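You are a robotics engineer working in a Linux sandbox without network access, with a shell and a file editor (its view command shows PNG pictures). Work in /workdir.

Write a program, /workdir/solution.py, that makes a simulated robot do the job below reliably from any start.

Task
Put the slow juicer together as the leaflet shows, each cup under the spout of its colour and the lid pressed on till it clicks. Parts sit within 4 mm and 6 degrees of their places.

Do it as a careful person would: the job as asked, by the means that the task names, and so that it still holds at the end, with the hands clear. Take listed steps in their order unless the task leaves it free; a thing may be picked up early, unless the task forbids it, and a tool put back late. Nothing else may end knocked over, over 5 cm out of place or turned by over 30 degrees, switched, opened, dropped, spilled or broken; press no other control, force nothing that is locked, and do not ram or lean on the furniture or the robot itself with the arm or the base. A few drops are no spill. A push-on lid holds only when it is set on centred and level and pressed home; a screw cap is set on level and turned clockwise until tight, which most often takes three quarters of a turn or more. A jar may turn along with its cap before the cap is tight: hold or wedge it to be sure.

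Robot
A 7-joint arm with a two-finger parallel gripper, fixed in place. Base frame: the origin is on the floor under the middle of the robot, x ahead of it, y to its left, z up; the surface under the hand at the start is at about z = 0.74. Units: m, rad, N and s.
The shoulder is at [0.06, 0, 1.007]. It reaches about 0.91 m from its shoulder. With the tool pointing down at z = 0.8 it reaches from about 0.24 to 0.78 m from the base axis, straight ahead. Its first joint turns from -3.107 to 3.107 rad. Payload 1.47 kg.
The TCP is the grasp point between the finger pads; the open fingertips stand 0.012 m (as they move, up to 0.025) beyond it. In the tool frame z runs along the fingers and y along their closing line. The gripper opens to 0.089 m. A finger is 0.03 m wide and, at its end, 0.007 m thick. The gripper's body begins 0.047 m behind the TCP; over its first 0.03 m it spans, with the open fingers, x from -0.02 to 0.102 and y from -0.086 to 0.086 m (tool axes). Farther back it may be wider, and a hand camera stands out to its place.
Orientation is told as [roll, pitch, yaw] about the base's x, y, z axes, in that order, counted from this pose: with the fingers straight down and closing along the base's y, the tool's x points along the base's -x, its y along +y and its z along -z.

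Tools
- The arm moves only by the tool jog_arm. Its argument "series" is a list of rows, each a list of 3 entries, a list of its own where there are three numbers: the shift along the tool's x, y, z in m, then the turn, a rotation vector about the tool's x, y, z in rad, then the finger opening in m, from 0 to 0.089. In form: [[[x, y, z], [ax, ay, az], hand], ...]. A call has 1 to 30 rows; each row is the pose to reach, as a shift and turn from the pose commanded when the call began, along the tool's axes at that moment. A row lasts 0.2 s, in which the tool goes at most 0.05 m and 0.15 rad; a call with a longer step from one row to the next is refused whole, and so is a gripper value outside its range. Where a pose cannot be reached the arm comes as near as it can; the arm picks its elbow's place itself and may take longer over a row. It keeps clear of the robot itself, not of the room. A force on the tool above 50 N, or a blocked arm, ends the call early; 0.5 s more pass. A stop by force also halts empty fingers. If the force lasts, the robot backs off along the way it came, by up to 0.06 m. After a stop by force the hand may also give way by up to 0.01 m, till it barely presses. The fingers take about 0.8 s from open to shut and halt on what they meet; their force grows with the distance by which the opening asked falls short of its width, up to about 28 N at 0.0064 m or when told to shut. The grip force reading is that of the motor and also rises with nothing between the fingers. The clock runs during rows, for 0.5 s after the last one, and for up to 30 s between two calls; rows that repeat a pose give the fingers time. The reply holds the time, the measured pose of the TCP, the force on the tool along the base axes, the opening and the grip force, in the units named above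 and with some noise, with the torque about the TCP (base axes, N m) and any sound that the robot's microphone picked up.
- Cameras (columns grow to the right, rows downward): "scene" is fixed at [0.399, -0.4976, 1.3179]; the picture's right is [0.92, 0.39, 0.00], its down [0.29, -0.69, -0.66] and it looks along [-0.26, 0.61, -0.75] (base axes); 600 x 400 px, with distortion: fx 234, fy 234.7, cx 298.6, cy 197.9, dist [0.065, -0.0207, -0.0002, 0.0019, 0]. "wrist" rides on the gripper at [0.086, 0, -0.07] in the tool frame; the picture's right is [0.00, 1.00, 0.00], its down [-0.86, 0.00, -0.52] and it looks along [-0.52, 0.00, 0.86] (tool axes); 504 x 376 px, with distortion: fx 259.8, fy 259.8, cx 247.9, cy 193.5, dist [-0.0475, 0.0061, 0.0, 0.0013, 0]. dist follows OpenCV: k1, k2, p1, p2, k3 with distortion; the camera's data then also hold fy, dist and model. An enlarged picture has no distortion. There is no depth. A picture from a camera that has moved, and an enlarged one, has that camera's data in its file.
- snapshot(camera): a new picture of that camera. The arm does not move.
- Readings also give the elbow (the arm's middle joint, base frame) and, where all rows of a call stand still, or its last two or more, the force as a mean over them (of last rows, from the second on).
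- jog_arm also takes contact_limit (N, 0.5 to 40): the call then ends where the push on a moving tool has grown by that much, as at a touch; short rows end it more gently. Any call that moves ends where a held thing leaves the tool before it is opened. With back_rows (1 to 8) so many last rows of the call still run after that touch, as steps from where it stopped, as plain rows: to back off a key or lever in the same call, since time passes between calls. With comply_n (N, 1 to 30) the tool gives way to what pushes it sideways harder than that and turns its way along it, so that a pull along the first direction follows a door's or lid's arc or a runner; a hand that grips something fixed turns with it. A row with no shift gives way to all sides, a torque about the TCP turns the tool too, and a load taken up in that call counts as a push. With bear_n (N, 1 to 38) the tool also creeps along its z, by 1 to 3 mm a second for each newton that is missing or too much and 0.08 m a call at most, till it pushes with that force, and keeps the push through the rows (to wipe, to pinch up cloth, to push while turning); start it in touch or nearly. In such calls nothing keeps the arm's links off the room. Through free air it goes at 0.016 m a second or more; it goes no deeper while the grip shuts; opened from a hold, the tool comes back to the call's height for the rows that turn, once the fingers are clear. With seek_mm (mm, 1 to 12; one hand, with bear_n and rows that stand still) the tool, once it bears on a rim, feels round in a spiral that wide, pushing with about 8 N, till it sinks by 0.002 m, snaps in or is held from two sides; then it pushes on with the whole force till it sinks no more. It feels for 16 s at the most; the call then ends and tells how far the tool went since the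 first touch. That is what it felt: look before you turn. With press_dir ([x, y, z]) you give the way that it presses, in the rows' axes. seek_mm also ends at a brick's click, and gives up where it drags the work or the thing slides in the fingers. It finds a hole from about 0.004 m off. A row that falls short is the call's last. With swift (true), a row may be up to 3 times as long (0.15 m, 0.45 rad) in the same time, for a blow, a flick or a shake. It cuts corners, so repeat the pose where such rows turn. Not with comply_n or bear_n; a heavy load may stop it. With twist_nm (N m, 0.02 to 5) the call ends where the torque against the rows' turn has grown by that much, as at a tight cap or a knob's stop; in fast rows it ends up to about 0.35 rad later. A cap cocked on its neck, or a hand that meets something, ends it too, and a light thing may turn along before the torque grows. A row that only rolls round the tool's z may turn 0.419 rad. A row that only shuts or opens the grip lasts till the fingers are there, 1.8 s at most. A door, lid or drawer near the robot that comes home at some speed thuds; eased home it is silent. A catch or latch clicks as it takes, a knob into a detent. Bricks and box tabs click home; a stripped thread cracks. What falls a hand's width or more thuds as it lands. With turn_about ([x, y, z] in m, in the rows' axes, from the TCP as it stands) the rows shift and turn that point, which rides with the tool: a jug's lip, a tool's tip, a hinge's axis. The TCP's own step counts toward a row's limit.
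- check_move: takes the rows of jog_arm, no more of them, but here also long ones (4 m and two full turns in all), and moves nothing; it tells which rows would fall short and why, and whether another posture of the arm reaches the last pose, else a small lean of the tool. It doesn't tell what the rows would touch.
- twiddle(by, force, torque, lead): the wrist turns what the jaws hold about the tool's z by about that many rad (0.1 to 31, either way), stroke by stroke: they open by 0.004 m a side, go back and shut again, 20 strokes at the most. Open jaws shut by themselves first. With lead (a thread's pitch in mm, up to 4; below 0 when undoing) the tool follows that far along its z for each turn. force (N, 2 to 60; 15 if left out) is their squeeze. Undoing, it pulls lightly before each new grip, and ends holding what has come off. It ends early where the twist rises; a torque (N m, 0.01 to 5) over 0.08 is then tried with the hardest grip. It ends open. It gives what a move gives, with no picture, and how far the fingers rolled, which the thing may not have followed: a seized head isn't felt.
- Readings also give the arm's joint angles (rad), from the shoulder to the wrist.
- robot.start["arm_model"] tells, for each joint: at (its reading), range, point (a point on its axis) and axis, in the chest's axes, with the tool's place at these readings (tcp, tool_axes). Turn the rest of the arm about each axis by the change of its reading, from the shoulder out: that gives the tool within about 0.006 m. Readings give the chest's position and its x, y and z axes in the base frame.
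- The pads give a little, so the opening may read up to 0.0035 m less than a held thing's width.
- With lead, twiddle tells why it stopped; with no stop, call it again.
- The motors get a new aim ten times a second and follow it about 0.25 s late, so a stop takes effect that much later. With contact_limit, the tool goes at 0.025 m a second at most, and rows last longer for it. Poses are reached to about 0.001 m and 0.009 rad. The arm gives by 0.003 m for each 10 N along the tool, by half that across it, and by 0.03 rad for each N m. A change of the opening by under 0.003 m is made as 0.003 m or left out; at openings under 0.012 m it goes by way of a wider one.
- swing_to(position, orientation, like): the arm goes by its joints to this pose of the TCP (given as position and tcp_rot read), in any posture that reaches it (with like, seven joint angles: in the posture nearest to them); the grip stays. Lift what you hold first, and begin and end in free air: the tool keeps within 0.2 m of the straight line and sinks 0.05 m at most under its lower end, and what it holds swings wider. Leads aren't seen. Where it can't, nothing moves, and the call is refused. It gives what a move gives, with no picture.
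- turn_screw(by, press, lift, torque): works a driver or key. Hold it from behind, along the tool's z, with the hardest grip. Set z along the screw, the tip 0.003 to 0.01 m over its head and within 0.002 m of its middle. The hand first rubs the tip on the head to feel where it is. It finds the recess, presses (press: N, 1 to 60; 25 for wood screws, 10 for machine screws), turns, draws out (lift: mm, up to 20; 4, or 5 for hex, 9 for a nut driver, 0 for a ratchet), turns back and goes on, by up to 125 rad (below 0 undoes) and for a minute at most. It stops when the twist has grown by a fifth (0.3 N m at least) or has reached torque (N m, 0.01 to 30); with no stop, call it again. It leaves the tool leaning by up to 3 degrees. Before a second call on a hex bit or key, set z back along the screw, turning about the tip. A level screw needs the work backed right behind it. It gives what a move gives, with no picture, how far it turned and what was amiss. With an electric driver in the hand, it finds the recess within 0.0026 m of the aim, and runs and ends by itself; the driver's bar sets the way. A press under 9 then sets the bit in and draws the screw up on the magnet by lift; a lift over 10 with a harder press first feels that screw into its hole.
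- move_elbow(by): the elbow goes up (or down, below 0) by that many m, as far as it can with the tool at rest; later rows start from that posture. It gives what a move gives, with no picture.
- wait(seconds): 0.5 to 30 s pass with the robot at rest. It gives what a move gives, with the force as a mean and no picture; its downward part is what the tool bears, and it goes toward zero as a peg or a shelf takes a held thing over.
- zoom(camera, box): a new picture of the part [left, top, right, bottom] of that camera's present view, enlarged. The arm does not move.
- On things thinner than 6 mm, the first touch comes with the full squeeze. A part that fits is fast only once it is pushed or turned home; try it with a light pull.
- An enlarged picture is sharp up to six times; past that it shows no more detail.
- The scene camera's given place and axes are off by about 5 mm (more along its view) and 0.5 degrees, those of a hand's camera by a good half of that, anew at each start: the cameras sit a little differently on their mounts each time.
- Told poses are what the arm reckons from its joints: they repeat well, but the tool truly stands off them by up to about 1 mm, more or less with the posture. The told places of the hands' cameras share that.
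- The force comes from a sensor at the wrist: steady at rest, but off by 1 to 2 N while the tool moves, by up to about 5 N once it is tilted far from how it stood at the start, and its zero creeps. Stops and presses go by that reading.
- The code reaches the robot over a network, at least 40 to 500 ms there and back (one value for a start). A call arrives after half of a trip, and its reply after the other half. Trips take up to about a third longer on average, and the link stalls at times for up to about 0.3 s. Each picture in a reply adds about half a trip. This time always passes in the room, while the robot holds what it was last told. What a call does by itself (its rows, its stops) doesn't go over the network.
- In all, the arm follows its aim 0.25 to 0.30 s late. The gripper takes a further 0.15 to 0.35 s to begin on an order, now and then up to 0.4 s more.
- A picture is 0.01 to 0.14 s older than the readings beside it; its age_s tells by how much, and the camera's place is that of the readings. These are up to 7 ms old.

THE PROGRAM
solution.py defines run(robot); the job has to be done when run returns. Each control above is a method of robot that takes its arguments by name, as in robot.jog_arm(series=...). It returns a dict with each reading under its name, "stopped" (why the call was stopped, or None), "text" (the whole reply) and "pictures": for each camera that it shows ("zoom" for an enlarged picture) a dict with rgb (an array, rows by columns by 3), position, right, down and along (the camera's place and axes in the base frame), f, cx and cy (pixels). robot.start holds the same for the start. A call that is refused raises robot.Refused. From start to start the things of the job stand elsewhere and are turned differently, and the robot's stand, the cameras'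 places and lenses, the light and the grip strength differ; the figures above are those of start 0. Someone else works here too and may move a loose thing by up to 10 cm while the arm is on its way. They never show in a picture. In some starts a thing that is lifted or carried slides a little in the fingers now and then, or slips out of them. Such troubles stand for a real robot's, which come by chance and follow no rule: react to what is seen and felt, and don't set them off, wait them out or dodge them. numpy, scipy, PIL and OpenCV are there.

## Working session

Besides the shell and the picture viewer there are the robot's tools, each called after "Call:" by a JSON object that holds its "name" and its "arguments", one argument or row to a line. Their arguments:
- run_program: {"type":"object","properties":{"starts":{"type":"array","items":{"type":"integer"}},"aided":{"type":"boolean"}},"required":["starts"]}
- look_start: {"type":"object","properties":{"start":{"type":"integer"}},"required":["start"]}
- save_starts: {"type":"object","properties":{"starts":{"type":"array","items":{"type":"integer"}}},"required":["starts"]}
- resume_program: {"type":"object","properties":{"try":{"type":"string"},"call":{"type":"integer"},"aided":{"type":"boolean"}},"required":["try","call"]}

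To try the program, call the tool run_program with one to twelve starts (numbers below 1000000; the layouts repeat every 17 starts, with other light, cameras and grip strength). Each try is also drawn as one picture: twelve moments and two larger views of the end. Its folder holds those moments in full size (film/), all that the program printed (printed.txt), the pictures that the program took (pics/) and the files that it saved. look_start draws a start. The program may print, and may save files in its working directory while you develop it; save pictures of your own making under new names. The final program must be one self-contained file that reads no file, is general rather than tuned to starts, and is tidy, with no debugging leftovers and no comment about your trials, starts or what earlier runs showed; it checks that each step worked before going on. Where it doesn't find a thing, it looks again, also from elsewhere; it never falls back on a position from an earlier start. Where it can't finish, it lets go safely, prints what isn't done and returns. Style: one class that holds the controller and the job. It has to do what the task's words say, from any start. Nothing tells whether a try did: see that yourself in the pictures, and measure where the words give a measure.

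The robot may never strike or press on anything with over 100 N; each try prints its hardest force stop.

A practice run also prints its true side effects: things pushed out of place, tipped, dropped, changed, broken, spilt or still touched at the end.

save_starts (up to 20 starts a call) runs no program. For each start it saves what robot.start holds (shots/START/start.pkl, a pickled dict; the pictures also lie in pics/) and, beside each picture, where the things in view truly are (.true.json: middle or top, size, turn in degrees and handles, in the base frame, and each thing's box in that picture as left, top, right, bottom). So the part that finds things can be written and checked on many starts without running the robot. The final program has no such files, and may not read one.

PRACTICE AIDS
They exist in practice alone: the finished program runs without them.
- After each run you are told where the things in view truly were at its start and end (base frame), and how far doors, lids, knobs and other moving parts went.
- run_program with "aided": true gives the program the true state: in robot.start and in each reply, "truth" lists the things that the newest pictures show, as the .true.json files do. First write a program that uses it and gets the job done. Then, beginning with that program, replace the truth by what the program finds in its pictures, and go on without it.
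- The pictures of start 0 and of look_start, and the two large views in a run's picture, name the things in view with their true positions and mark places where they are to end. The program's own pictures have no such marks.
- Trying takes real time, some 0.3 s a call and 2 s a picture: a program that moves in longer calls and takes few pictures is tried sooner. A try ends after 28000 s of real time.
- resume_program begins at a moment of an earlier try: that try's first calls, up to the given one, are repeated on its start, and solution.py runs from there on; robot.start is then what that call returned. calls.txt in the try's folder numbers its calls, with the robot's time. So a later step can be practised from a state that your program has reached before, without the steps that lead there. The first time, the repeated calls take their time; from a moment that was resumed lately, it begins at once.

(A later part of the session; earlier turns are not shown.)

Call:
{"name": "run_program", "arguments": {
  "starts": [16],
  "aided": true
}}

```text
start 16: the program ran to its end; ended at 83 s after 64 calls; force stops 0; side effects: none; picture: runs/004_start16/film.png
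truly, at the start (base frame, m): juicer motor base middle [0.698, 0.103, 0.823], turned -172.0 degrees; juice cup middle [0.621, -0.064, 0.792], turned -55.0 degrees; pulp cup middle [0.555, 0.249, 0.787], turned 29.0 degrees; juicing bowl middle [0.717, 0.389, 0.774], turned -90.0 degrees; wiper cage middle [0.625, 0.515, 0.779], turned -90.0 degrees; strainer basket middle [0.724, -0.086, 0.786], turned -93.0 degrees; auger middle [0.606, -0.155, 0.79], turned -93.0 degrees; pusher middle [0.585, -0.255, 0.789], turned -93.0 degrees; feed chute lid middle [0.704, -0.245, 0.807], turned -93.0 degrees; white drying tray middle [0.668, -0.171, 0.746], turned -93.0 degrees
truly, at the end (base frame, m): juicer motor base middle [0.698, 0.103, 0.823], turned -172.0 degrees; juice cup middle [0.621, -0.064, 0.792], turned -55.0 degrees; pulp cup middle [0.555, 0.249, 0.787], turned 29.0 degrees; juicing bowl middle [0.717, 0.389, 0.774], turned -90.0 degrees; wiper cage middle [0.625, 0.515, 0.779], turned -90.0 degrees; strainer basket middle [0.724, -0.086, 0.786], turned -93.0 degrees; auger middle [0.606, -0.155, 0.79], turned -93.0 degrees; pusher middle [0.585, -0.255, 0.789], turned -93.0 degrees; feed chute lid middle [0.704, -0.245, 0.807], turned -93.0 degrees; grey drying tray middle [0.674, 0.429, 0.746], turned -90.0 degrees
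rist_torque: [0.05, 0.0, 0.0]
finger_gap: 0.0887
grip_force: 0.1
joint angles: [-1.801, -1.45, 0.908, 1.403, 1.527, 2.361, 3.061]
elbow: [0.166, 0.2702, 1.074]
out of reach, approached as far as the arm can: row 1 (row 1: joint 7 at its end (1 is at the shoulder); short by 0.016 m and 0.087 rad)
joints allow a turn about the tool's z of: [0.0, -6.109]
chest position: [0.0003, -0.0, 1.007]
chest axes: [[1.0, 0.0, 0.0], [0.0, 1.0, 0.0], [0.0, 0.0, 1.0]]
go [0.5231 0.3896 0.95  ] -> [0.4848, 0.3073, 1.0345] [-0.007, 0.12, -0.047] F [0.0, -0.3, -0.1] T [0.05, 0.0, 0.0] gap 0.0887 0.1 None None
go [0.4848 0.3073 1.08  ] -> [0.4846, 0.3065, 1.0803] [-0.002, -0.004, 0.0] F [0.0, 0.0, -0.3] T [0.0, 0.0, 0.0] gap 0.0887 0.0 None None
wiper cage 0 [ 4.11762563e-03  7.88505893e-04 -9.99937980e-01] [0.6609422  0.52188276 0.9557447 ]
SYNC time: 77.3
position: [0.495, 0.3196, 1.0704]
tcp_rot: [-0.009, 0.03, 0.018]
wrist_force: [-0.2, -0.2, -0.4]
wrist_torque: [0.04, -0.03, 0.0]
finger_gap: 0.0887
grip_force: 0.0
joint angles: [-1.78, -1.356, 0.922, 1.318, 1.48, 2.276, 3.06]
elbow: [0.1588, 0.2649, 1.1009]
out of reach, approached as far as the arm can: row 1 (row 1: joint 7 at its end (1 is at the shoulder); short by 0.019 m and 0.035 rad)
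joints allow a turn about the tool's z of: [0.0, -6.283]
chest position: [0.0003, -0.0, 1.007]
chest axes: [[1.0, 0.0, 0.0], [0.0, 1.0, 0.0], [0.0, 0.0, 1.0]]
go [0.6609 0.5219 0.9557] -> [0.495, 0.3196, 1.0704] [-0.009, 0.03, 0.018] F [-0.2, -0.2, -0.4] T [0.04, -0.03, 0.0] gap 0.0887 0.0 None None
wiper cage 1 [ 0.82331473  0.15766089 -0.54515084] [0.43456741 0.47853306 0.94963004]
SYNC time: 80.2
position: [0.4799, 0.3565, 1.0419]
tcp_rot: [-0.005, -0.068, 0.063]
wrist_force: [0.0, 0.1, -0.4]
wrist_torque: [-0.02, -0.01, 0.0]
finger_gap: 0.0887
grip_force: 0.0
joint angles: [-1.632, -1.471, 0.909, 1.475, 1.52, 2.169, 3.063]
elbow: [0.119, 0.285, 1.068]
out of reach, approached as far as the arm can: row 2 (row 2: joint 7 at its end (1 is at the shoulder); short by 0.021 m and 0.052 rad)
joints allow a turn about the tool's z of: [0.0, -6.109]
chest position: [0.0003, -0.0, 1.007]
chest axes: [[1.0, 0.0001, 0.0], [-0.0001, 1.0, 0.0], [0.0, 0.0, 1.0]]
go [0.4346 0.4785 0.95  ] -> [0.4799, 0.3565, 1.0419] [-0.005, -0.068, 0.063] F [0.0, 0.1, -0.4] T [-0.02, -0.01, 0.0] gap 0.0887 0.0 None None
go [0.4799 0.3565 1.08  ] -> [0.4797, 0.3559, 1.0795] [-0.002, -0.005, 0.189] F [0.0, 0.1, -0.2] T [-0.01, 0.01, 0.0] gap 0.0887 0.2 None None
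```

```bash
cd /workdir/runs/004_start16 && grep -v -E "^(wrist_|finger_gap|grip_force|chest|position|tcp_rot)" printed.txt | cut -c1-170 | head -70; python3 -c "
import cv2,numpy as np
ns=['juice cup','strainer basket','auger']
cv2.imwrite('/workdir/dev/a.png',np.vstack([np.hstack([cv2.resize(cv2.imread(n.replace(' ','_')+str(k)+'.png'),(504,376)) for n in ns]) for k in (0,1)]))
ns=['pusher','feed chute lid','juicer motor base']
cv2.imwrite('/workdir/dev/b.png',np.vstack([np.hstack([cv2.resize(cv2.imread(n.replace(' ','_')+str(k)+'.png'),(504,376)) for n in ns]) for k in (0,1)]))
"
```

```text
go [0.42 0.3  1.1 ] -> [0.4194, 0.3001, 1.0998] [-0.002, -0.003, 0.299] F [-0.1, 0.0, -0.3] T [0.0, -0.03, 0.0] gap 0.0887 0.0 None None
juice cup 0 [ 0.00345378 -0.00237656 -0.99993798] [ 0.65119245 -0.08477553  0.9557447 ]
SYNC time: 6.8
joint angles: [-2.791, -1.309, 1.26, 0.843, 1.571, 2.435, 3.061]
elbow: [0.3389, 0.049, 1.0989]
out of reach, approached as far as the arm can: row 11 (row 11: joint 7 at its end (1 is at the shoulder); short by 0.036 m and 0.087 rad)
joints allow a turn about the tool's z of: [0.0, -6.109]
go [ 0.6512 -0.0848  0.9557] -> [0.6136, -0.0239, 0.9783] [0.037, 0.458, -0.447] F [1.3, -0.4, 1.0] T [0.03, 0.12, 0.02] gap 0.0887 0.0 None None
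juice cup 1 [ 0.6905787  -0.4751896  -0.54515084] [0.46126924 0.04591129 0.96263004]
go [0.4613 0.0459 0.9626] -> [0.4616, 0.0451, 0.9628] [-0.002, -0.452, -0.6] F [-0.4, 1.0, -1.2] T [-0.2, -0.14, -0.03] gap 0.0887 0.0 None None
go [0.4613 0.0459 1.08  ] -> [0.4612, 0.0454, 1.0804] [-0.005, -0.005, -0.597] F [-0.3, 0.0, -0.2] T [0.0, -0.05, 0.0] gap 0.0887 0.1 None None
strainer basket 0 [ 0.00341644 -0.00242992 -0.99993798] [ 0.7538456  -0.10722742  0.9557447 ]
SYNC time: 16.3
joint angles: [-2.609, -1.34, 1.075, 1.138, 1.529, 2.375, 3.063]
elbow: [0.324, 0.1021, 1.098]
out of reach, approached as far as the arm can: row 5 (row 5: joint 7 at its end (1 is at the shoulder); short by 0.022 m and 0.035 rad)
joints allow a turn about the tool's z of: [0.0, -6.109]
go [ 0.7538 -0.1072  0.9557] -> [0.6059, -0.0291, 1.0181] [-0.002, 0.264, -0.606] F [0.6, -0.8, 0.4] T [0.12, 0.08, -0.01] gap 0.0887 0.0 None None
strainer basket 1 [ 0.68311432 -0.48585896 -0.54515084] [0.56599575 0.02637911 0.95663004]
go [0.566  0.0264 0.9566] -> [0.5655, 0.0265, 0.9572] [-0.001, -0.45, -0.614] F [-0.1, 1.2, -1.2] T [-0.24, -0.09, -0.05] gap 0.0887 0.1 None None
go [0.566  0.0264 1.08  ] -> [0.5657, 0.0268, 1.0805] [0.002, 0.002, -0.614] F [-0.3, 0.4, 0.5] T [-0.04, -0.05, 0.0] gap 0.0887 0.0 None None
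auger 0 [ 0.0030664  -0.00285898 -0.99993798] [ 0.63279993 -0.17998711  0.9557447 ]
SYNC time: 25.4
joint angles: [-2.773, -1.363, 1.056, 1.084, 1.604, 2.421, 3.063]
elbow: [0.3391, 0.0581, 1.093]
out of reach, approached as far as the arm can: row 4 (row 4: joint 7 at its end (1 is at the shoulder); short by 0.003 m and 0.0 rad)
joints allow a turn about the tool's z of: [0.0, -6.109]
go [ 0.6328 -0.18    0.9557] -> [0.6028, -0.0897, 1.0105] [0.009, 0.3, -0.69] F [0.3, -0.7, 0.5] T [0.08, 0.03, -0.02] gap 0.0887 0.2 None None
auger 1 [ 0.61312345 -0.57165001 -0.54515084] [ 0.46418463 -0.02277743  0.96063004]
go [ 0.4642 -0.0228  0.9606] -> [0.4636, -0.0222, 0.9605] [0.004, -0.445, -0.743] F [-0.4, 1.1, -1.5] T [-0.23, -0.13, -0.03] gap 0.0887 0.0 None None
go [ 0.4642 -0.0228  1.08  ] -> [0.4641, -0.0228, 1.0804] [-0.002, 0.002, -0.744] F [0.0, 0.0, -0.2] T [0.0, -0.01, 0.0] gap 0.0887 0.1 None None
pusher 0 [ 0.00256957 -0.00331269 -0.99993798] [ 0.60745512 -0.28394913  0.9557447 ]
SYNC time: 34.7
joint angles: [-3.061, -1.278, 1.288, 0.949, 1.461, 2.367, 3.06]
elbow: [0.3389, -0.0279, 1.1061]
out of reach, approached as far as the arm can: row 7 (row 7: joint 1, 7 at its end (1 is at the shoulder); short by 0.013 m and 0.017 rad)
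joints allow a turn about the tool's z of: [0.0, -6.109]
go [ 0.6075 -0.2839  0.9557] -> [0.5689, -0.215, 0.9868] [0.01, 0.401, -0.857] F [1.2, -0.6, 1.1] T [0.04, 0.13, 0.03] gap 0.0887 0.1 None None
pusher 1 [ 0.51378257 -0.66236816 -0.54515084] [ 0.46616216 -0.10179433  0.95963004]
go [ 0.4662 -0.1018  0.9596] -> [0.4666, -0.1019, 0.9593] [0.0, -0.454, -0.914] F [-0.2, 0.8, -1.3] T [-0.19, -0.09, -0.01] gap 0.0887 0.0 None None
go [ 0.4662 -0.1018  1.08  ] -> [0.4663, -0.1012, 1.0805] [-0.003, -0.007, -0.911] F [-0.3, -0.1, 0.1] T [0.02, -0.04, 0.01] gap 0.0887 0.1 None None
feed chute lid 0 [ 0.00281418 -0.00310757 -0.99993798] [ 0.72864339 -0.27221256  0.9557447 ]
SYNC time: 43.9
joint angles: [-2.873, -1.339, 1.054, 1.141, 1.531, 2.365, 3.06]
elbow: [0.341, 0.0298, 1.0999]
out of reach, approached as far as the arm can: row 4 (row 4: joint 7 at its end (1 is at the shoulder); short by 0.005 m and 0.0 rad)
joints allow a turn about the tool's z of: [0.0, -6.109]
go [ 0.7286 -0.2722  0.9557] -> [0.5798, -0.1746, 1.0253] [-0.005, 0.234, -0.873] F [0.4, -0.3, 0.4] T [0.05, 0.05, 0.0] gap 0.0887 0.1 None None
feed chute lid 1 [ 0.56269195 -0.62135487 -0.54515084] [ 0.57384943 -0.1012807   0.97763004]
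go [ 0.5738 -0.1013  0.9776] -> [0.5737, -0.1011, 0.978] [-0.005, -0.452, -0.834] F [-0.4, 1.0, -1.5] T [-0.23, -0.15, -0.01] gap 0.0887 0.1 None None
go [ 0.5738 -0.1013  1.08  ] -> [0.5741, -0.0996, 1.08] [-0.003, -0.005, -0.838] F [-0.3, 0.1, -0.1] T [-0.02, -0.05, 0.0] gap 0.0887 0.0 None None
juicer motor base 0 [ 0.00393322 -0.00145133 -0.99993798] [0.7323483  0.09032576 0.9957447 ]
SYNC time: 53.4
joint angles: [-2.604, -1.4, 0.846, 1.337, 1.531, 2.344, 3.056]
elbow: [0.3229, 0.1109, 1.0909]
out of reach, approached as far as the arm can: row 1 (row 1: joint 7 at its end (1 is at the shoulder); short by 0.018 m and 0.052 rad)
joints allow a turn about the tool's z of: [0.0, -6.109]
go [0.7323 0.0903 0.9957] -> [0.5844, -0.0869, 1.0743] [-0.012, 0.033, -0.801] F [0.0, 0.0, -0.1] T [0.01, 0.01, 0.0] gap 0.0887 0.1 None None
juicer motor base 1 [ 0.78644338 -0.29019116 -0.54515084] [0.50036688 0.175925   1.00453306]
go [0.5004 0.1759 1.0045] -> [0.5005, 0.1765, 1.0049] [-0.002, -0.448, -0.356] F [-0.5, 1.0, -1.4] T [-0.19, -0.16, -0.05] gap 0.0887 0.1 None None
go [0.5004 0.1759 1.08  ] -> [0.5007, 0.177, 1.0808] [0.002, 0.002, -0.351] F [0.8, 0.2, -0.1] T [0.0, 0.12, 0.01] gap 0.0887 0.0 None None
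pulp cup 0 [ 4.17960804e-03 -3.27809394e-04 -9.99937980e-01] [0.59151668 0.24613597 0.9557447 ]
SYNC time: 62.6
joint angles: [-2.131, -1.461, 0.897, 1.278, 1.613, 2.491, 3.056]
elbow: [0.248, 0.222, 1.0719]
out of reach, approached as far as the arm can: row 3 (row 3: joint 7 at its end (1 is at the shoulder); short by 0.025 m and 0.087 rad)
joints allow a turn about the tool's z of: [0.0, -6.109]
go [0.5915 0.2461 0.9557] -> [0.541, 0.2086, 1.0224] [-0.023, 0.244, -0.227] F [0.7, -0.3, 0.1] T [0.05, 0.09, 0.0] gap 0.0887 0.0 None None
pulp cup 1 [ 0.83570805 -0.06554513 -0.54515084] [0.36170084 0.26416058 0.95763004]
SYNC time: 66.1
```

View /workdir/dev/a.png

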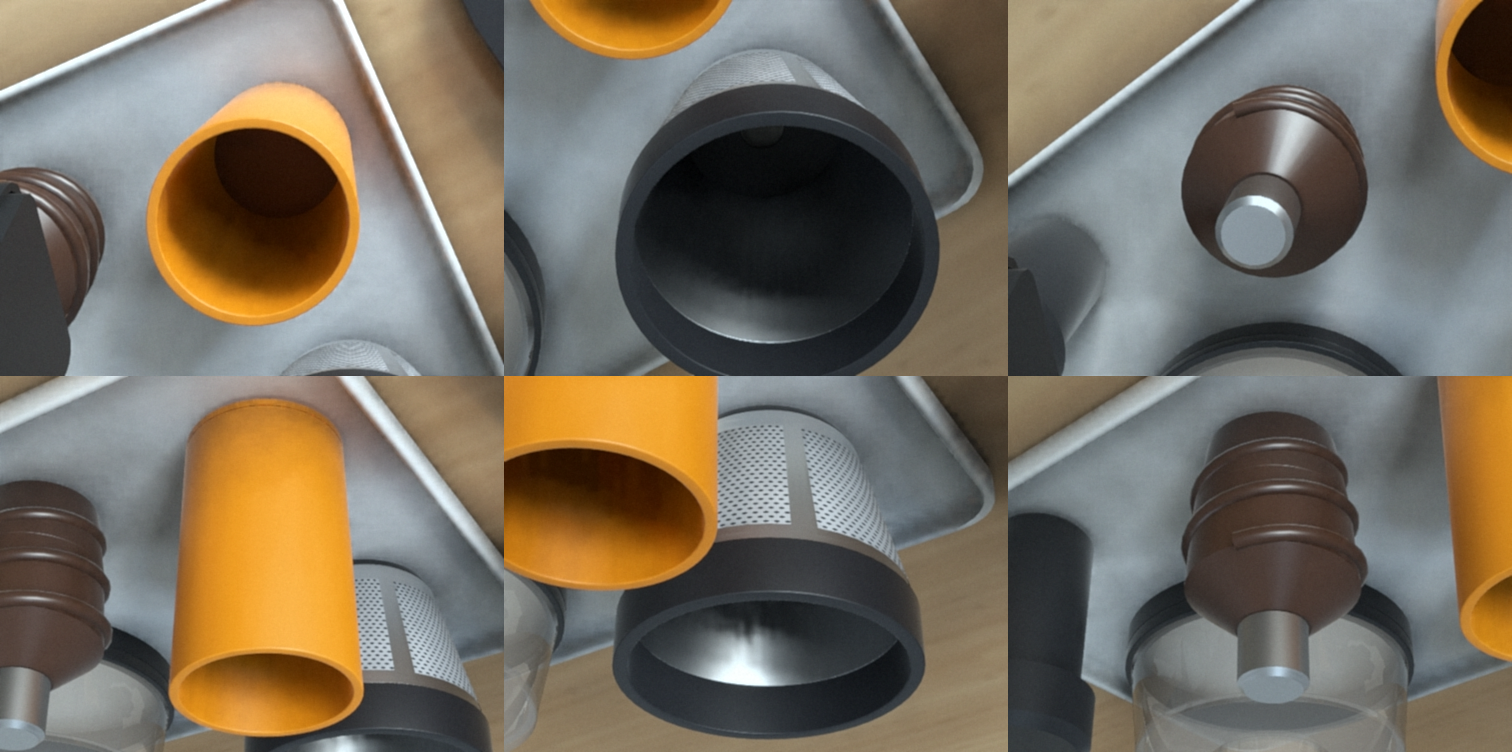

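View /workdir/dev/b.png

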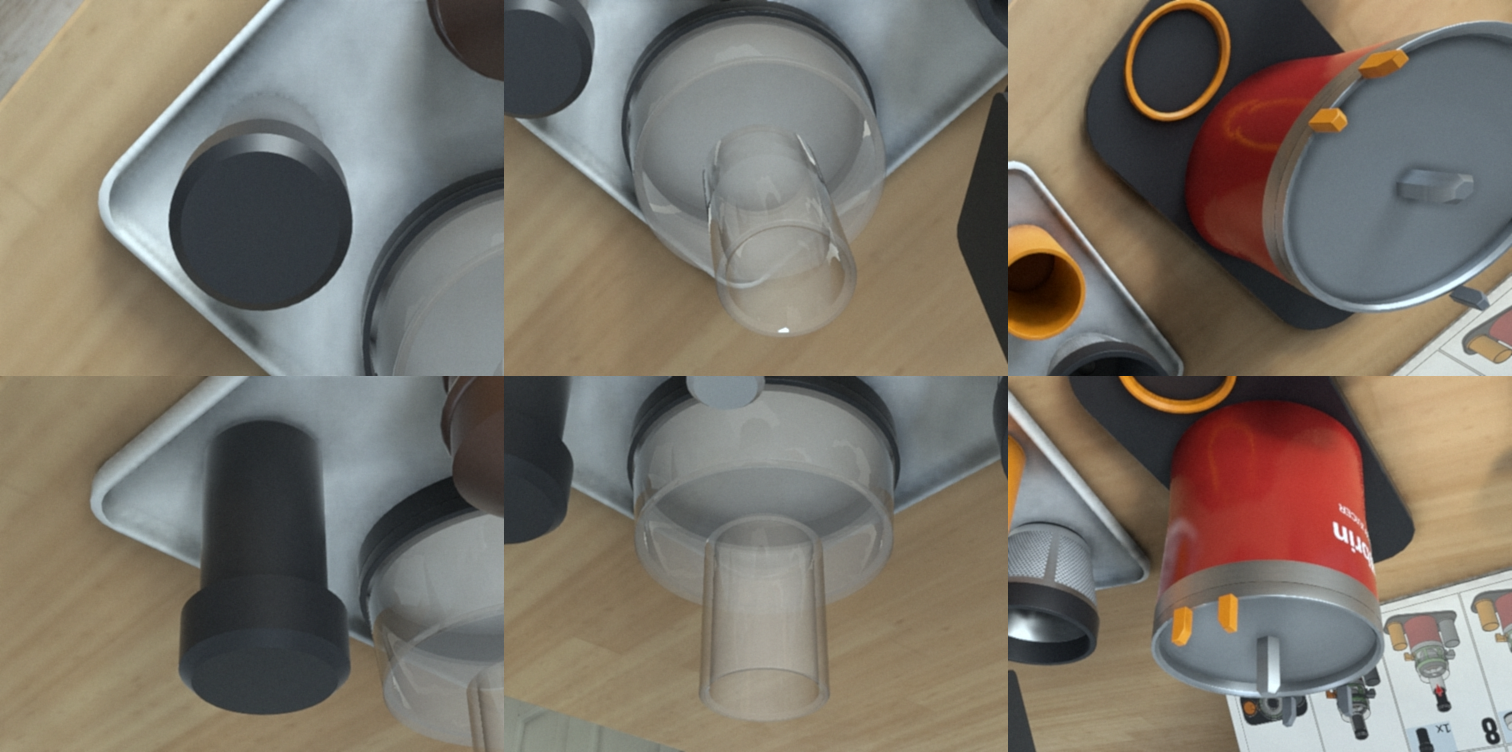

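```bash
cd /workdir && python3 - <<'E'
import pickle, numpy as np
for s in range(17):
    d=pickle.load(open(f'shots/{s}/start.pkl','rb'))
    w=d['pictures']['wrist']; sc=d['pictures']['scene']
    print(s,d['position'],d['joint angles'],d['elbow'],w['f'],w['cx'],w['cy'],w['dist'][:2],sc['f'],w['rgb'].shape,sc['rgb'].shape, np.round(w['position']-d['position'],4))
E
sed -n 1,5p runs/004_start16/calls.txt
```

```text
0 [0.4125, 0.2099, 1.0496] [0.944, -0.251, -0.36, 2.049, -0.091, 1.33, -2.525] [0.06, -0.031, 1.303] 259.8 247.9 193.5 [-0.0475  0.0061] 234.0 (376, 504, 3) (400, 600, 3) [-0.0865  0.0006  0.0698]
1 [0.3903, 0.097, 1.1] [1.461, -0.738, -0.764, 2.054, -0.487, 1.66, -2.342] [0.078, -0.172, 1.2489] 259.8 247.9 193.5 [-0.0475  0.0061] 207.5 (376, 504, 3) (400, 600, 3) [-0.0867  0.0008  0.0701]
2 [0.4238, 0.0363, 1.0818] [1.412, -0.77, -0.876, 2.047, -0.565, 1.637, -2.48] [0.071, -0.184, 1.241] 259.8 247.9 193.5 [-0.0475  0.0061] 207.5 (376, 504, 3) (400, 600, 3) [-0.0867  0.0007  0.07  ]
3 [0.3721, 0.1222, 1.1015] [1.215, -0.613, -0.583, 2.093, -0.319, 1.578, -2.428] [0.0409, -0.1342, 1.2719] 259.8 247.9 193.5 [-0.0475  0.0061] 213.7 (376, 504, 3) (400, 600, 3) [-0.0865  0.0004  0.0701]
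4 [0.258, 0.3649, 1.104] [1.068, -0.208, 0.005, 1.869, 0.002, 1.48, -2.068] [0.0551, -0.0081, 1.3049] 259.8 247.9 193.5 [-0.0475  0.0061] 207.5 (376, 504, 3) (400, 600, 3) [-0.0864  0.0007  0.0699]
5 [0.4445, 0.1291, 1.0347] [1.365, -0.422, -0.874, 2.093, -0.33, 1.34, -2.529] [0.0812, -0.096, 1.2879] 259.8 247.9 193.5 [-0.0475  0.0061] 247.3 (376, 504, 3) (400, 600, 3) [-0.087   0.0003  0.0701]
6 [0.4189, 0.331, 1.068] [0.714, 0.031, 0.031, 1.714, -0.002, 1.396, -2.393] [0.105, 0.0418, 1.2979] 259.8 247.9 193.5 [-0.0475  0.0061] 207.5 (376, 504, 3) (400, 600, 3) [-0.0863  0.001   0.0698]
7 [0.1777, 0.4213, 1.1256] [1.272, -0.12, 0.024, 1.719, 0.003, 1.545, -1.845] [0.0639, 0.0159, 1.3039] 259.8 247.9 193.5 [-0.0475  0.0061] 226.0 (376, 504, 3) (400, 600, 3) [-0.0869  0.0006  0.0699]
8 [0.3648, 0.1423, 1.1043] [1.194, -0.576, -0.532, 2.084, -0.281, 1.567, -2.407] [0.04, -0.1231, 1.2771] 259.8 247.9 193.5 [-0.0475  0.0061] 233.4 (376, 504, 3) (400, 600, 3) [-0.0863  0.0004  0.0697]
9 [0.3589, 0.2924, 1.1114] [0.721, -0.195, 0.047, 1.836, 0.009, 1.499, -2.374] [0.0538, -0.002, 1.305] 259.8 247.9 193.5 [-0.0475  0.0061] 207.5 (376, 504, 3) (400, 600, 3) [-0.0865  0.0007  0.0699]
10 [0.059, 0.4777, 1.0686] [1.567, -0.003, 0.003, 1.754, 0.002, 1.393, -1.569] [0.06, 0.0511, 1.3] 259.8 247.9 193.5 [-0.0475  0.0061] 207.5 (376, 504, 3) (400, 600, 3) [-0.0863  0.0009  0.07  ]
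11 [0.0691, 0.495, 1.0684] [1.545, 0.054, 0.009, 1.686, 0.0, 1.401, -1.588] [0.0609, 0.068, 1.2969] 259.8 247.9 193.5 [-0.0475  0.0061] 303.7 (376, 504, 3) (400, 600, 3) [-0.0878  0.0006  0.0694]
12 [0.1206, 0.4017, 1.1263] [1.395, -0.223, 0.023, 1.82, 0.005, 1.546, -1.724] [0.056, -0.0129, 1.304] 259.8 247.9 193.5 [-0.0475  0.0061] 207.5 (376, 504, 3) (400, 600, 3) [-0.0866  0.0008  0.0699]
13 [0.1596, 0.4396, 1.134] [1.344, -0.07, 0.003, 1.639, 0.0, 1.571, -1.794] [0.067, 0.0311, 1.3029] 259.8 247.9 193.5 [-0.0475  0.0061] 251.3 (376, 504, 3) (400, 600, 3) [-0.0867  0.0003  0.0699]
14 [0.181, 0.386, 1.053] [1.264, -0.253, 0.003, 2.059, 0.0, 1.337, -1.876] [0.0532, -0.022, 1.3041] 259.8 247.9 193.5 [-0.0475  0.0061] 289.1 (376, 504, 3) (400, 600, 3) [-0.0867  0.0006  0.0697]
15 [0.2588, 0.4634, 1.0933] [1.162, 0.096, 0.003, 1.564, 0.0, 1.482, -1.976] [0.0921, 0.0741, 1.294] 259.8 247.9 193.5 [-0.0475  0.0061] 265.9 (376, 504, 3) (400, 600, 3) [-0.0867  0.0008  0.07  ]
16 [0.4226, -0.0898, 1.0714] [-1.658, -0.838, 0.93, 2.047, 0.642, 1.658, 2.279] [0.119, 0.192, 1.2259] 259.8 247.9 193.5 [-0.0475  0.0061] 290.6 (376, 504, 3) (400, 600, 3) [-0.0867  0.0007  0.0698]
1 3.2 s jog_arm
2 6.8 s jog_arm
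3 7.2 s snapshot
4 7.9 s zoom
5 11.0 s jog_arm
```

Call:
{"name": "look_start", "arguments": {
  "start": 10
}}

```text
time: 0.0
position: [0.059, 0.4777, 1.0686]
tcp_rot: [-0.002, 0.002, -0.002]
wrist_force: [0.0, 0.0, 0.0]
wrist_torque: [0.0, 0.0, 0.0]
finger_gap: 0.0887
grip_force: 0.0
joint angles: [1.567, -0.003, 0.003, 1.754, 0.002, 1.393, -1.569]
elbow: [0.06, 0.0511, 1.3]
chest position: [-0.0001, 0.0001, 1.0069]
chest axes: [[1.0, 0.0, 0.0], [0.0, 1.0, 0.0], [0.0, 0.0, 1.0]]
pictures: runs/005_start10/pics/000_scene.png, runs/005_start10/pics/000_wrist.png
```

```bash
cd /workdir && cat > dev/base.py <<'E'
import numpy as np, cv2, pickle
from scipy.spatial.transform import Rotation as Rot
R0=np.diag([-1.,1.,-1.])
def rz(a): return Rot.from_euler('z',a).as_matrix()
def ry(a): return Rot.from_euler('y',a).as_matrix()
def wrap(a): return (a+np.pi)%(2*np.pi)-np.pi
def orient(yaw,tilt=0.): return rz(yaw)@R0@ry(tilt)   # tilt>0: fingers point toward the camera side
CAMP=np.array([0.086,0,-0.07]); CAMA=np.array([-0.5177,0,0.8555])
def proj(pic,P):
    q=np.atleast_2d(P)-pic['position']
    x=q@pic['right']/(q@pic['along']); y=q@pic['down']/(q@pic['along'])
    if 'dist' in pic:
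        k1,k2,p1,p2,k3=pic['dist']; r2=x*x+y*y; k=1+k1*r2+k2*r2**2+k3*r2**3
        x,y=x*k+2*p1*x*y+p2*(r2+2*x*x), y*k+p1*(r2+2*y*y)+2*p2*x*y
    return np.stack([pic['cx']+pic['f']*x,pic['cy']+pic.get('fy',pic['f'])*y],-1)
class Kin:
    def __init__(s,start):
        m=start['arm_model']; C=np.array(start['chest axes']).T; o=np.array(start['chest position'])
        s.at=np.array(m['at']); s.rng=np.array(m['range'])
        s.pt=np.array(m['point'])@C.T+o; s.ax=np.array(m['axis'])@C.T; s.ax/=np.linalg.norm(s.ax,axis=1)[:,None]
        s.p0=C@m['tcp']+o; s.R0=C@np.array(m['tool_axes']).T; s.sh=s.pt[0]
    def fk(s,q):
        n=len(q); R=np.tile(np.eye(3),(n,1,1)); t=np.zeros((n,3)); A=[];P=[]
        for i in range(7):
            A.append(R@s.ax[i]); P.append(R@s.pt[i]+t)
            Ri=Rot.from_rotvec((q[:,i]-s.at[i])[:,None]*s.ax[i]).as_matrix()
            R=R@Ri; t=P[-1]-R@s.pt[i]
        p=R@s.p0+t; A=np.stack(A,1);P=np.stack(P,1)
        J=np.concatenate([np.cross(A,p[:,None]-P),A],2).transpose(0,2,1)
        return p,R@s.R0,J
    def ik(s,p,R):
        p=np.atleast_2d(p); R=R.reshape(-1,3,3); n=len(p)
        az=np.arctan2(p[:,1]-s.sh[1],p[:,0]-s.sh[0]); yaw=np.arctan2(-R[:,0,1],R[:,1,1])
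        q=np.tile([0,0.4,0,1.3,0,1.4,0.],(n,1)); q[:,0]=az; q[:,6]=wrap(az-yaw-np.pi)
        for it in range(30):
            pp,RR,J=s.fk(q); J[:,:,2]=0
            e=np.concatenate([p-pp,0.3*Rot.from_matrix(R@RR.transpose(0,2,1)).as_rotvec()],1); J[:,3:]*=0.3
            dq=np.linalg.solve(J.transpose(0,2,1)@J+4e-4*np.eye(7),(J.transpose(0,2,1)@e[...,None]))[...,0]
            q=q+np.clip(dq,-0.3,0.3); q[:,3]=np.maximum(q[:,3],0.42)
        q[:,6]=wrap(q[:,6])
        return q,np.linalg.norm(e,axis=1)
class B:
    def __init__(s,robot):
        s.r=robot; s.take(robot.start); s.g=min(robot.start['finger_gap'],0.089)
        s.k=Kin(robot.start) if 'arm_model' in robot.start else None
        s.sh=np.array([0.06,0,1.007])
    def take(s,r):
        s.last=r; s.p=np.array(r['position']); s.R=Rot.from_euler('xyz',r['tcp_rot']).as_matrix()@R0; s.q=np.array(r['joint angles'])
    def az(s,p): return np.arctan2(p[1]-s.sh[1],p[0]-s.sh[0])
    def log(s,w):
        l=s.last
        extra=[x for x in l['text'].split('\n') if x.split(':')[0] not in ('time','position','tcp_rot','wrist_force','wrist_torque','finger_gap','grip_force','joint angles','elbow','chest position','chest axes',"joints allow a turn about the tool's z of")]
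        print(w,'t',l['time'],l['position'],l['tcp_rot'],'F',l['wrist_force'],'T',l['wrist_torque'],'gap',l['finger_gap'],l['grip_force'],'q',np.round(s.q,2).tolist(),l['stopped'] or '',extra or '')
    def swing(s,p,R):
        q,e=s.k.ik(np.array(p),R); print('ik',q.round(2),e)
        s.take(s.r.swing_to(position=[float(x) for x in p],orientation=[float(x) for x in Rot.from_matrix(R@R0).as_euler('xyz')],like=[float(x) for x in q[0]])); s.log('swing')
    def jog(s,poses,**kw):
        rows=[[(s.R.T@(p-s.p)).tolist(),Rot.from_matrix(s.R.T@R).as_rotvec().tolist(),float(s.g)] for p,R in poses]
        s.take(s.r.jog_arm(series=rows,**kw)); s.log('jog'); return s.last
    def go(s,p=None,R=None,g=None,step=0.04,hold=0,**kw):
        p=s.p.copy() if p is None else np.array(p,float); R=s.R if R is None else R
        if g is not None: s.g=g
        y0=np.arctan2(-s.R[0,1],s.R[1,1]); y1=np.arctan2(-R[0,1],R[1,1])
        dy=wrap(y1-y0); j7=s.q[6]+(s.az(p)-s.az(s.p))-dy
        if j7>np.pi: dy+=2*np.pi
        if j7<-np.pi: dy-=2*np.pi
        w=Rot.from_matrix((rz(dy)@s.R).T@R).as_rotvec()
        n=int(max(1,np.ceil(np.linalg.norm(p-s.p)/step),np.ceil(np.hypot(dy,np.linalg.norm(w))/0.125)))
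        poses=[(s.p+(p-s.p)*i/n,rz(dy*i/n)@s.R@Rot.from_rotvec(w*i/n).as_matrix()) for i in range(1,n+1)]
        poses+=[poses[-1]]*hold
        m=int(np.ceil(len(poses)/24))
        for c in np.array_split(np.arange(len(poses)),m):
            s.jog([poses[i] for i in c],**kw)
            if s.last['stopped']: break
        return s.last
    def grip(s,g,n=2):
        s.g=g; return s.jog([(s.p,s.R)]*n)
    def save(s,name,pic):
        pic=dict(pic); pic['tcp']=s.p; pic['R']=s.R; pic['q']=s.q; pic['gap']=s.last['finger_gap']
        cv2.imwrite(name+'.png',pic['rgb'][:,:,::-1]); pickle.dump(pic,open(name+'.pkl','wb'))
    def zoom_at(s,P,rad,cam='wrist'):
        if cam=='wrist':
            pic=dict(position=s.p+s.R@CAMP,right=s.R@[0,1,0],down=s.R@[-0.8555,0,-0.5177],along=s.R@CAMA,f=259.8,cx=247.9,cy=193.5,dist=[-0.0475,0.0061,0,0.0013,0]); H,W=376,504
        else: pic=s.r.start['pictures']['scene']; H,W=400,600
        u=proj(pic,P)[0]; d=(P-pic['position'])@pic['along']; h=pic['f']*rad/d; w=h*W/H
        box=[max(0,u[0]-w),max(0,u[1]-h),min(W,u[0]+w),min(H,u[1]+h)]
        r=s.r.zoom(camera=cam,box=[float(x) for x in box]); s.truth={t['name']:t for t in r.get('truth',[])}
        return r['pictures']['zoom']
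E
cat dev/base.py > solution.py; cat >> solution.py <<'E'
def run(robot):
    b=B(robot)
    T={t['name']:np.array(t['centre']) for t in robot.start['truth']}
    b.swing([0.45,0.1,1.15],orient(np.pi))
    for n in ['juicer motor base','juice cup','strainer basket','auger','pusher','feed chute lid','pulp cup','juicing bowl','wiper cage']:
        P=T[n].copy(); az=b.az(P)
        if 'base' in n: P[2]=0.84
        views=[(-2.4,-0.1),(-1.2,0.2),(0.,0.5),(0.,-0.3),(1.2,0.0),(2.4,-0.3)]
        if b.q[6]>0: views=views[::-1]
        for k,(j7,tilt) in enumerate(views):
            R=orient(az-np.pi-j7,tilt); a=R@CAMA
            top=0.97 if 'base' not in n else 1.02
            d=(top-P[2]+(R@CAMP)[2])/-a[2]
            p=P-a*d-R@CAMP
            q,e=b.k.ik(p,R)
            if e[0]>0.001 or p[0]>0.68: print('skip',n,k); continue
            b.go(p,R,hold=3)
            b.save(n.replace(' ','_')+str(k),b.zoom_at(P,0.11 if 'base' in n else 0.085 if n in('juicing bowl','feed chute lid') else 0.065))
E
```

```text
(no output)
```

Call:
{"name": "run_program", "arguments": {
  "starts": [0],
  "aided": true
}}

```text
start 0: the program ran to its end; ended at 169 s after 97 calls; force stops 0; side effects: none; picture: runs/006_start0/film.png
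truly, at the start (base frame, m): juicer motor base middle [0.498, 0.16, 0.823], turned -90.0 degrees; juice cup middle [0.378, 0.033, 0.787], turned 112.0 degrees; pulp cup middle [0.379, 0.38, 0.792], turned -90.0 degrees; juicing bowl middle [0.496, 0.44, 0.774], turned -90.0 degrees; wiper cage middle [0.404, 0.566, 0.779], turned -90.0 degrees; strainer basket middle [0.505, -0.072, 0.786], turned -90.0 degrees; auger middle [0.391, -0.147, 0.79], turned -90.0 degrees; pusher middle [0.37, -0.261, 0.789], turned -24.0 degrees; feed chute lid middle [0.493, -0.232, 0.807], turned -90.0 degrees; grey drying tray middle [0.453, 0.48, 0.746], turned -90.0 degrees; slow juicer leaflet middle [0.797, 0.231, 0.873], turned -93.0 degrees
truly, at the end (base frame, m): juicer motor base middle [0.498, 0.16, 0.823], turned -90.0 degrees; juice cup middle [0.378, 0.033, 0.787], turned 112.0 degrees; pulp cup middle [0.379, 0.38, 0.792], turned -90.0 degrees; juicing bowl middle [0.496, 0.44, 0.774], turned -90.0 degrees; wiper cage middle [0.404, 0.566, 0.779], turned -90.0 degrees; strainer basket middle [0.505, -0.072, 0.786], turned -90.0 degrees; auger middle [0.391, -0.147, 0.79], turned -90.0 degrees; pusher middle [0.37, -0.261, 0.789], turned -24.0 degrees; feed chute lid middle [0.493, -0.232, 0.807], turned -90.0 degrees; grey drying tray middle [0.453, 0.48, 0.746], turned -90.0 degrees
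 1.82, 0.01, 1.15, 1.08]  ['mean force: [0.05, -0.57, 0.2]']
skip pulp cup 2
jog t 130.1 [0.3605, 0.3573, 0.97] [-0.003, 0.504, -2.271] F [0.3, -0.1, 0.0] T [-0.01, 0.05, 0.05] gap 0.0887 0.1 q [1.01, -0.3, -0.14, 2.54, -0.08, 0.39, 0.06]  ['mean force: [0.29, -0.03, 0.12]']
jog t 133.6 [0.3672, 0.4009, 0.9694] [-0.002, 0.199, -1.067] F [0.1, -0.6, 0.3] T [0.07, 0.02, 0.01] gap 0.0887 0.1 q [1.23, 0.07, -0.39, 1.98, 0.25, 1.05, -1.36]  ['mean force: [0.03, -0.6, 0.43]']
jog t 137.2 [0.2933, 0.3683, 0.9705] [0.0, -0.099, 0.129] F [0.3, -0.5, 0.1] T [0.07, 0.06, 0.02] gap 0.0887 0.0 q [1.37, -0.16, -0.32, 2.22, -0.15, 1.03, -2.13]  ['mean force: [0.14, -0.36, 0.02]']
jog t 139.5 [0.3948, 0.4351, 0.9697] [-0.002, -0.103, 0.047] F [0.1, -0.7, -0.1] T [0.09, 0.03, 0.03] gap 0.0887 0.0 q [1.27, 0.23, -0.36, 1.78, 0.0, 1.08, -2.26]  ['mean force: [0.21, -0.35, 0.11]']
jog t 143.0 [0.4838, 0.4693, 0.9698] [-0.004, 0.199, -1.149] F [0.2, -0.7, 0.1] T [0.08, 0.02, 0.01] gap 0.0887 0.0 q [1.11, 0.56, -0.47, 1.35, 0.46, 1.26, -1.43]  ['mean force: [0.2, -0.49, 0.23]']
jog t 146.5 [0.476, 0.4191, 0.97] [-0.006, 0.501, -2.349] F [0.1, 0.0, 0.0] T [0.0, 0.04, 0.05] gap 0.0887 0.0 q [1.52, 0.15, -0.75, 2.1, 0.23, 0.44, -0.17]  ['mean force: [0.29, -0.14, -0.02]']
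skip juicing bowl 3
jog t 150.3 [0.5641, 0.409, 0.97] [0.0, 0.002, 2.73] F [0.0, -0.9, 0.1] T [0.11, 0.0, 0.02] gap 0.0887 0.0 q [1.12, 0.79, -0.79, 1.07, 0.53, 1.46, 0.85]  ['mean force: [-0.05, -0.71, 0.07]']
jog t 153.8 [0.4894, 0.2763, 0.97] [0.001, -0.304, 1.529] F [0.3, -0.6, 0.2] T [0.07, 0.05, 0.03] gap 0.0887 0.0 q [1.79, 0.14, -1.36, 2.04, 0.5, 0.99, 1.79]  ['mean force: [0.15, -0.95, 0.26]']
jog t 156.1 [0.4346, 0.4107, 0.9694] [0.0, -0.295, 1.765] F [0.3, -0.8, 0.3] T [0.08, 0.04, 0.02] gap 0.0887 0.0 q [1.7, 0.34, -1.08, 1.85, 0.65, 1.08, 1.74]  ['mean force: [0.23, -0.55, 0.34]']
skip wiper cage 1
skip wiper cage 2
jog t 161.9 [0.39, 0.5415, 0.9707] [0.007, 0.503, -2.119] F [0.1, -0.1, 0.2] T [-0.02, 0.04, 0.05] gap 0.0887 0.1 q [1.6, 0.3, -0.61, 1.92, 0.31, 0.49, -0.21]  ['mean force: [0.18, -0.06, 0.16]']
jog t 165.5 [0.3851, 0.5882, 0.9696] [-0.004, 0.207, -0.913] F [0.2, -1.0, 0.2] T [0.12, 0.02, 0.0] gap 0.0887 0.2 q [1.17, 0.71, -0.29, 1.07, 0.4, 1.34, -1.36]  ['mean force: [0.05, -0.93, 0.28]']
jog t 169.0 [0.3121, 0.5394, 0.9702] [-0.005, -0.1, 0.283] F [0.1, -0.7, 0.1] T [0.09, 0.02, 0.03] gap 0.0887 0.0 q [1.32, 0.38, -0.19, 1.56, -0.01, 1.15, -2.28]  ['mean force: [-0.02, -0.67, -0.01]']
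```

```bash
cd /workdir/runs/006_start0; cut -c1-200 printed.txt | sed -e 's/F \[.*q \[/q [/' -e "s/\['mean.*//" | head -50; ls *.png; python3 -c "
import cv2,numpy as np,glob
fs=sorted(glob.glob('juicer*.png'))+sorted(glob.glob('juicing*.png'))
ims=[cv2.resize(cv2.imread(f),(504,376)) for f in fs][:9]
while len(ims)<9: ims.append(ims[0]*0)
cv2.imwrite('/workdir/dev/a.png',np.vstack([np.hstack(ims[i:i+3]) for i in (0,3,6)]))
"
```

```text
ik [[ 0.25 -0.22  0.    1.74  0.    1.61  0.25]] [2.55246892e-16]
swing t 4.0 [0.4497, 0.0998, 1.1501] [0.003, 0.002, -3.14] q [0.24, -0.22, 0.01, 1.75, -0.0, 1.61, 0.25]  
jog t 8.7 [0.4309, 0.0306, 1.0192] [0.002, -0.302, 1.091] q [-0.09, -0.46, 0.02, 2.38, 0.32, 1.12, 1.85]  
jog t 12.2 [0.5408, 0.1114, 1.0204] [0.002, -0.002, 2.288] q [0.09, 0.05, 0.14, 1.82, -0.01, 1.27, 1.09]  
skip juicer motor base 2
jog t 16.0 [0.4703, 0.1493, 1.0201] [0.0, 0.506, -2.788] q [0.34, -0.48, 0.0, 2.54, 0.01, 0.58, -0.01]  
jog t 19.5 [0.4983, 0.1852, 1.0194] [-0.002, 0.197, -1.593] q [0.63, -0.06, -0.3, 1.98, 0.18, 1.16, -1.29]  
jog t 23.0 [0.4166, 0.1933, 1.0202] [0.002, -0.099, -0.391] q [0.8, -0.3, -0.24, 2.2, -0.16, 1.18, -2.12]  
jog t 25.6 [0.3051, 0.0873, 0.9706] [-0.002, -0.105, -0.639] q [0.65, -0.83, -0.19, 2.7, -0.25, 1.24, -1.9]  
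jog t 29.1 [0.3846, 0.0579, 0.9695] [-0.005, 0.206, -1.84] q [0.38, -0.57, -0.29, 2.56, 0.04, 1.05, -1.19]  
jog t 32.6 [0.3495, 0.0292, 0.9701] [0.003, 0.497, -3.033] q [-0.01, -1.14, 0.12, 3.0, 0.18, 0.78, -0.13]  
jog t 35.6 [0.5263, 0.0487, 0.9703] [-0.002, -0.298, -3.04] q [-0.09, 0.25, 0.22, 1.69, -0.04, 1.5, 0.04]  
jog t 39.1 [0.4087, -0.0264, 0.9699] [0.003, 0.005, 2.044] q [-0.25, -0.41, 0.16, 2.43, 0.06, 1.12, 0.96]  
jog t 43.1 [0.2793, -0.0786, 0.9703] [0.005, -0.302, 0.846] q [-0.32, -0.99, -0.25, 2.8, 0.09, 1.25, 1.8]  
jog t 45.5 [0.3786, -0.1556, 0.9698] [-0.005, -0.304, 0.583] q [-0.32, -0.51, -0.26, 2.55, 0.18, 0.96, 1.91]  
jog t 49.0 [0.5195, -0.1378, 0.9695] [0.003, -0.003, 1.78] q [-0.09, 0.04, -0.2, 1.99, 0.01, 1.12, 1.06]  
jog t 52.6 [0.6534, -0.0967, 0.9697] [0.005, -0.3, 2.978] q [-0.14, 0.87, -0.04, 0.71, 0.02, 1.86, -0.01]  
jog t 55.6 [0.4762, -0.067, 0.9703] [-0.002, 0.495, 2.986] q [-0.12, -0.46, -0.04, 2.67, -0.03, 0.44, 0.02]  
jog t 59.1 [0.5184, -0.0498, 0.9699] [0.0, 0.205, -2.108] q [0.26, -0.09, -0.44, 2.15, 0.18, 1.01, -1.3]  
jog t 62.8 [0.4483, -0.0007, 0.9702] [0.0, -0.105, -0.904] q [0.44, -0.34, -0.36, 2.37, -0.24, 1.05, -2.03]  
jog t 64.9 [0.3554, -0.0663, 0.9699] [-0.002, -0.103, -1.152] q [0.26, -0.68, -0.35, 2.6, -0.34, 1.17, -1.88]  
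jog t 68.5 [0.4084, -0.1297, 0.9696] [-0.004, 0.204, -2.363] q [0.05, -0.43, -0.47, 2.44, -0.0, 1.01, -1.16]  
jog t 72.3 [0.3645, -0.1356, 0.9698] [0.005, 0.505, 2.728] q [-0.37, -0.88, -0.06, 2.92, -0.09, 0.61, 0.06]  
jog t 75.3 [0.5245, -0.2061, 0.9693] [-0.004, -0.302, 2.719] q [-0.34, 0.39, -0.11, 1.5, 0.04, 1.56, -0.02]  
jog t 78.8 [0.3881, -0.2125, 0.9706] [0.005, 0.002, 1.527] q [-0.4, -0.26, -0.16, 2.3, -0.05, 1.11, 1.08]  
jog t 82.9 [0.2522, -0.1939, 0.9697] [0.003, -0.302, 0.323] q [-0.39, -0.94, -0.53, 2.73, -0.17, 1.13, 2.13]  
jog t 85.0 [0.2225, -0.2674, 0.9698] [0.0, -0.304, 0.04] q [-0.46, -0.83, -0.65, 2.65, -0.24, 1.04, 2.23]  
jog t 88.6 [0.3492, -0.3233, 0.9703] [0.0, 0.002, 1.242] q [0.13, -0.2, -0.92, 2.16, -0.18, 1.11, 1.2]  
jog t 92.1 [0.4826, -0.3548, 0.9696] [0.002, -0.298, 2.44] q [-0.23, 0.67, -0.75, 1.22, 0.38, 1.7, -0.23]  
jog t 95.0 [0.347, -0.2426, 0.97] [0.003, 0.496, 2.443] q [-0.15, -0.76, -0.57, 2.76, -0.69, 0.64, 0.5]  
jog t 98.5 [0.3926, -0.2492, 0.9708] [0.0, 0.201, -2.639] q [0.61, -0.68, -1.15, 2.28, -0.5, 1.11, -0.77]  
jog t 102.1 [0.3587, -0.1725, 0.9701] [0.003, -0.098, -1.443] q [0.7, -0.89, -0.92, 2.44, -0.78, 1.4, -1.53]  
jog t 104.2 [0.4676, -0.1604, 0.9698] [-0.002, -0.1, -1.232] q [1.13, -0.64, -1.24, 2.16, -0.73, 1.26, -1.71]  
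jog t 107.7 [0.5075, -0.22, 0.9703] [0.0, 0.203, -2.431] q [1.22, -0.47, -1.58, 2.0, -0.34, 1.06, -0.94]  
jog t 111.2 [0.4668, -0.217, 0.9695] [0.002, 0.499, 2.648] q [0.21, -0.4, -0.7, 2.53, -0.56, 0.47, 0.41]  
skip feed chute lid 3
jog t 115.0 [0.4857, -0.2872, 0.9699] [-0.002, 0.0, 1.449] q [0.07, 0.18, -0.72, 1.86, 0.13, 1.14, 1.0]  
jog t 118.5 [0.37, -0.2632, 0.9707] [0.002, -0.298, 0.252] q [-0.08, -0.42, -0.69, 2.41, -0.01, 0.89, 2.15]  
jog t 122.7 [0.3858, 0.236, 0.9682] [0.002, -0.293, 1.611] q [0.67, -0.32, -0.16, 2.41, 0.26, 0.93, 1.9]  
jog t 126.3 [0.4393, 0.3598, 0.9712] [-0.003, 0.002, 2.812] q [0.8, 0.17, -0.04, 1.82, 0.01, 1.15, 1.08]  
skip pulp cup 2
jog t 130.1 [0.3605, 0.3573, 0.97] [-0.003, 0.504, -2.271] q [1.01, -0.3, -0.14, 2.54, -0.08, 0.39, 0.06]  
jog t 133.6 [0.3672, 0.4009, 0.9694] [-0.002, 0.199, -1.067] q [1.23, 0.07, -0.39, 1.98, 0.25, 1.05, -1.36]  
jog t 137.2 [0.2933, 0.3683, 0.9705] [0.0, -0.099, 0.129] q [1.37, -0.16, -0.32, 2.22, -0.15, 1.03, -2.13]  
jog t 139.5 [0.3948, 0.4351, 0.9697] [-0.002, -0.103, 0.047] q [1.27, 0.23, -0.36, 1.78, 0.0, 1.08, -2.26]  
jog t 143.0 [0.4838, 0.4693, 0.9698] [-0.004, 0.199, -1.149] q [1.11, 0.56, -0.47, 1.35, 0.46, 1.26, -1.43]  
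jog t 146.5 [0.476, 0.4191, 0.97] [-0.006, 0.501, -2.349] q [1.52, 0.15, -0.75, 2.1, 0.23, 0.44, -0.17]  
skip juicing bowl 3
jog t 150.3 [0.5641, 0.409, 0.97] [0.0, 0.002, 2.73] q [1.12, 0.79, -0.79, 1.07, 0.53, 1.46, 0.85]  
jog t 153.8 [0.4894, 0.2763, 0.97] [0.001, -0.304, 1.529] q [1.79, 0.14, -1.36, 2.04, 0.5, 0.99, 1.79]  
auger0.png
auger1.png
auger2.png
auger3.png
auger4.png
auger5.png
feed_chute_lid0.png
feed_chute_lid1.png
feed_chute_lid2.png
feed_chute_lid4.png
feed_chute_lid5.png
film.png
juice_cup0.png
juice_cup1.png
juice_cup2.png
juice_cup3.png
juice_cup4.png
juice_cup5.png
juicer_motor_base0.png
juicer_motor_base1.png
juicer_motor_base3.png
juicer_motor_base4.png
juicer_motor_base5.png
juicing_bowl0.png
juicing_bowl1.png
juicing_bowl2.png
juicing_bowl4.png
juicing_bowl5.png
pulp_cup0.png
pulp_cup1.png
pulp_cup3.png
pulp_cup4.png
pulp_cup5.png
pusher0.png
pusher1.png
pusher2.png
pusher3.png
pusher4.png
pusher5.png
strainer_basket0.png
strainer_basket1.png
strainer_basket2.png
strainer_basket3.png
strainer_basket4.png
strainer_basket5.png
wiper_cage0.png
wiper_cage3.png
wiper_cage4.png
wiper_cage5.png
```

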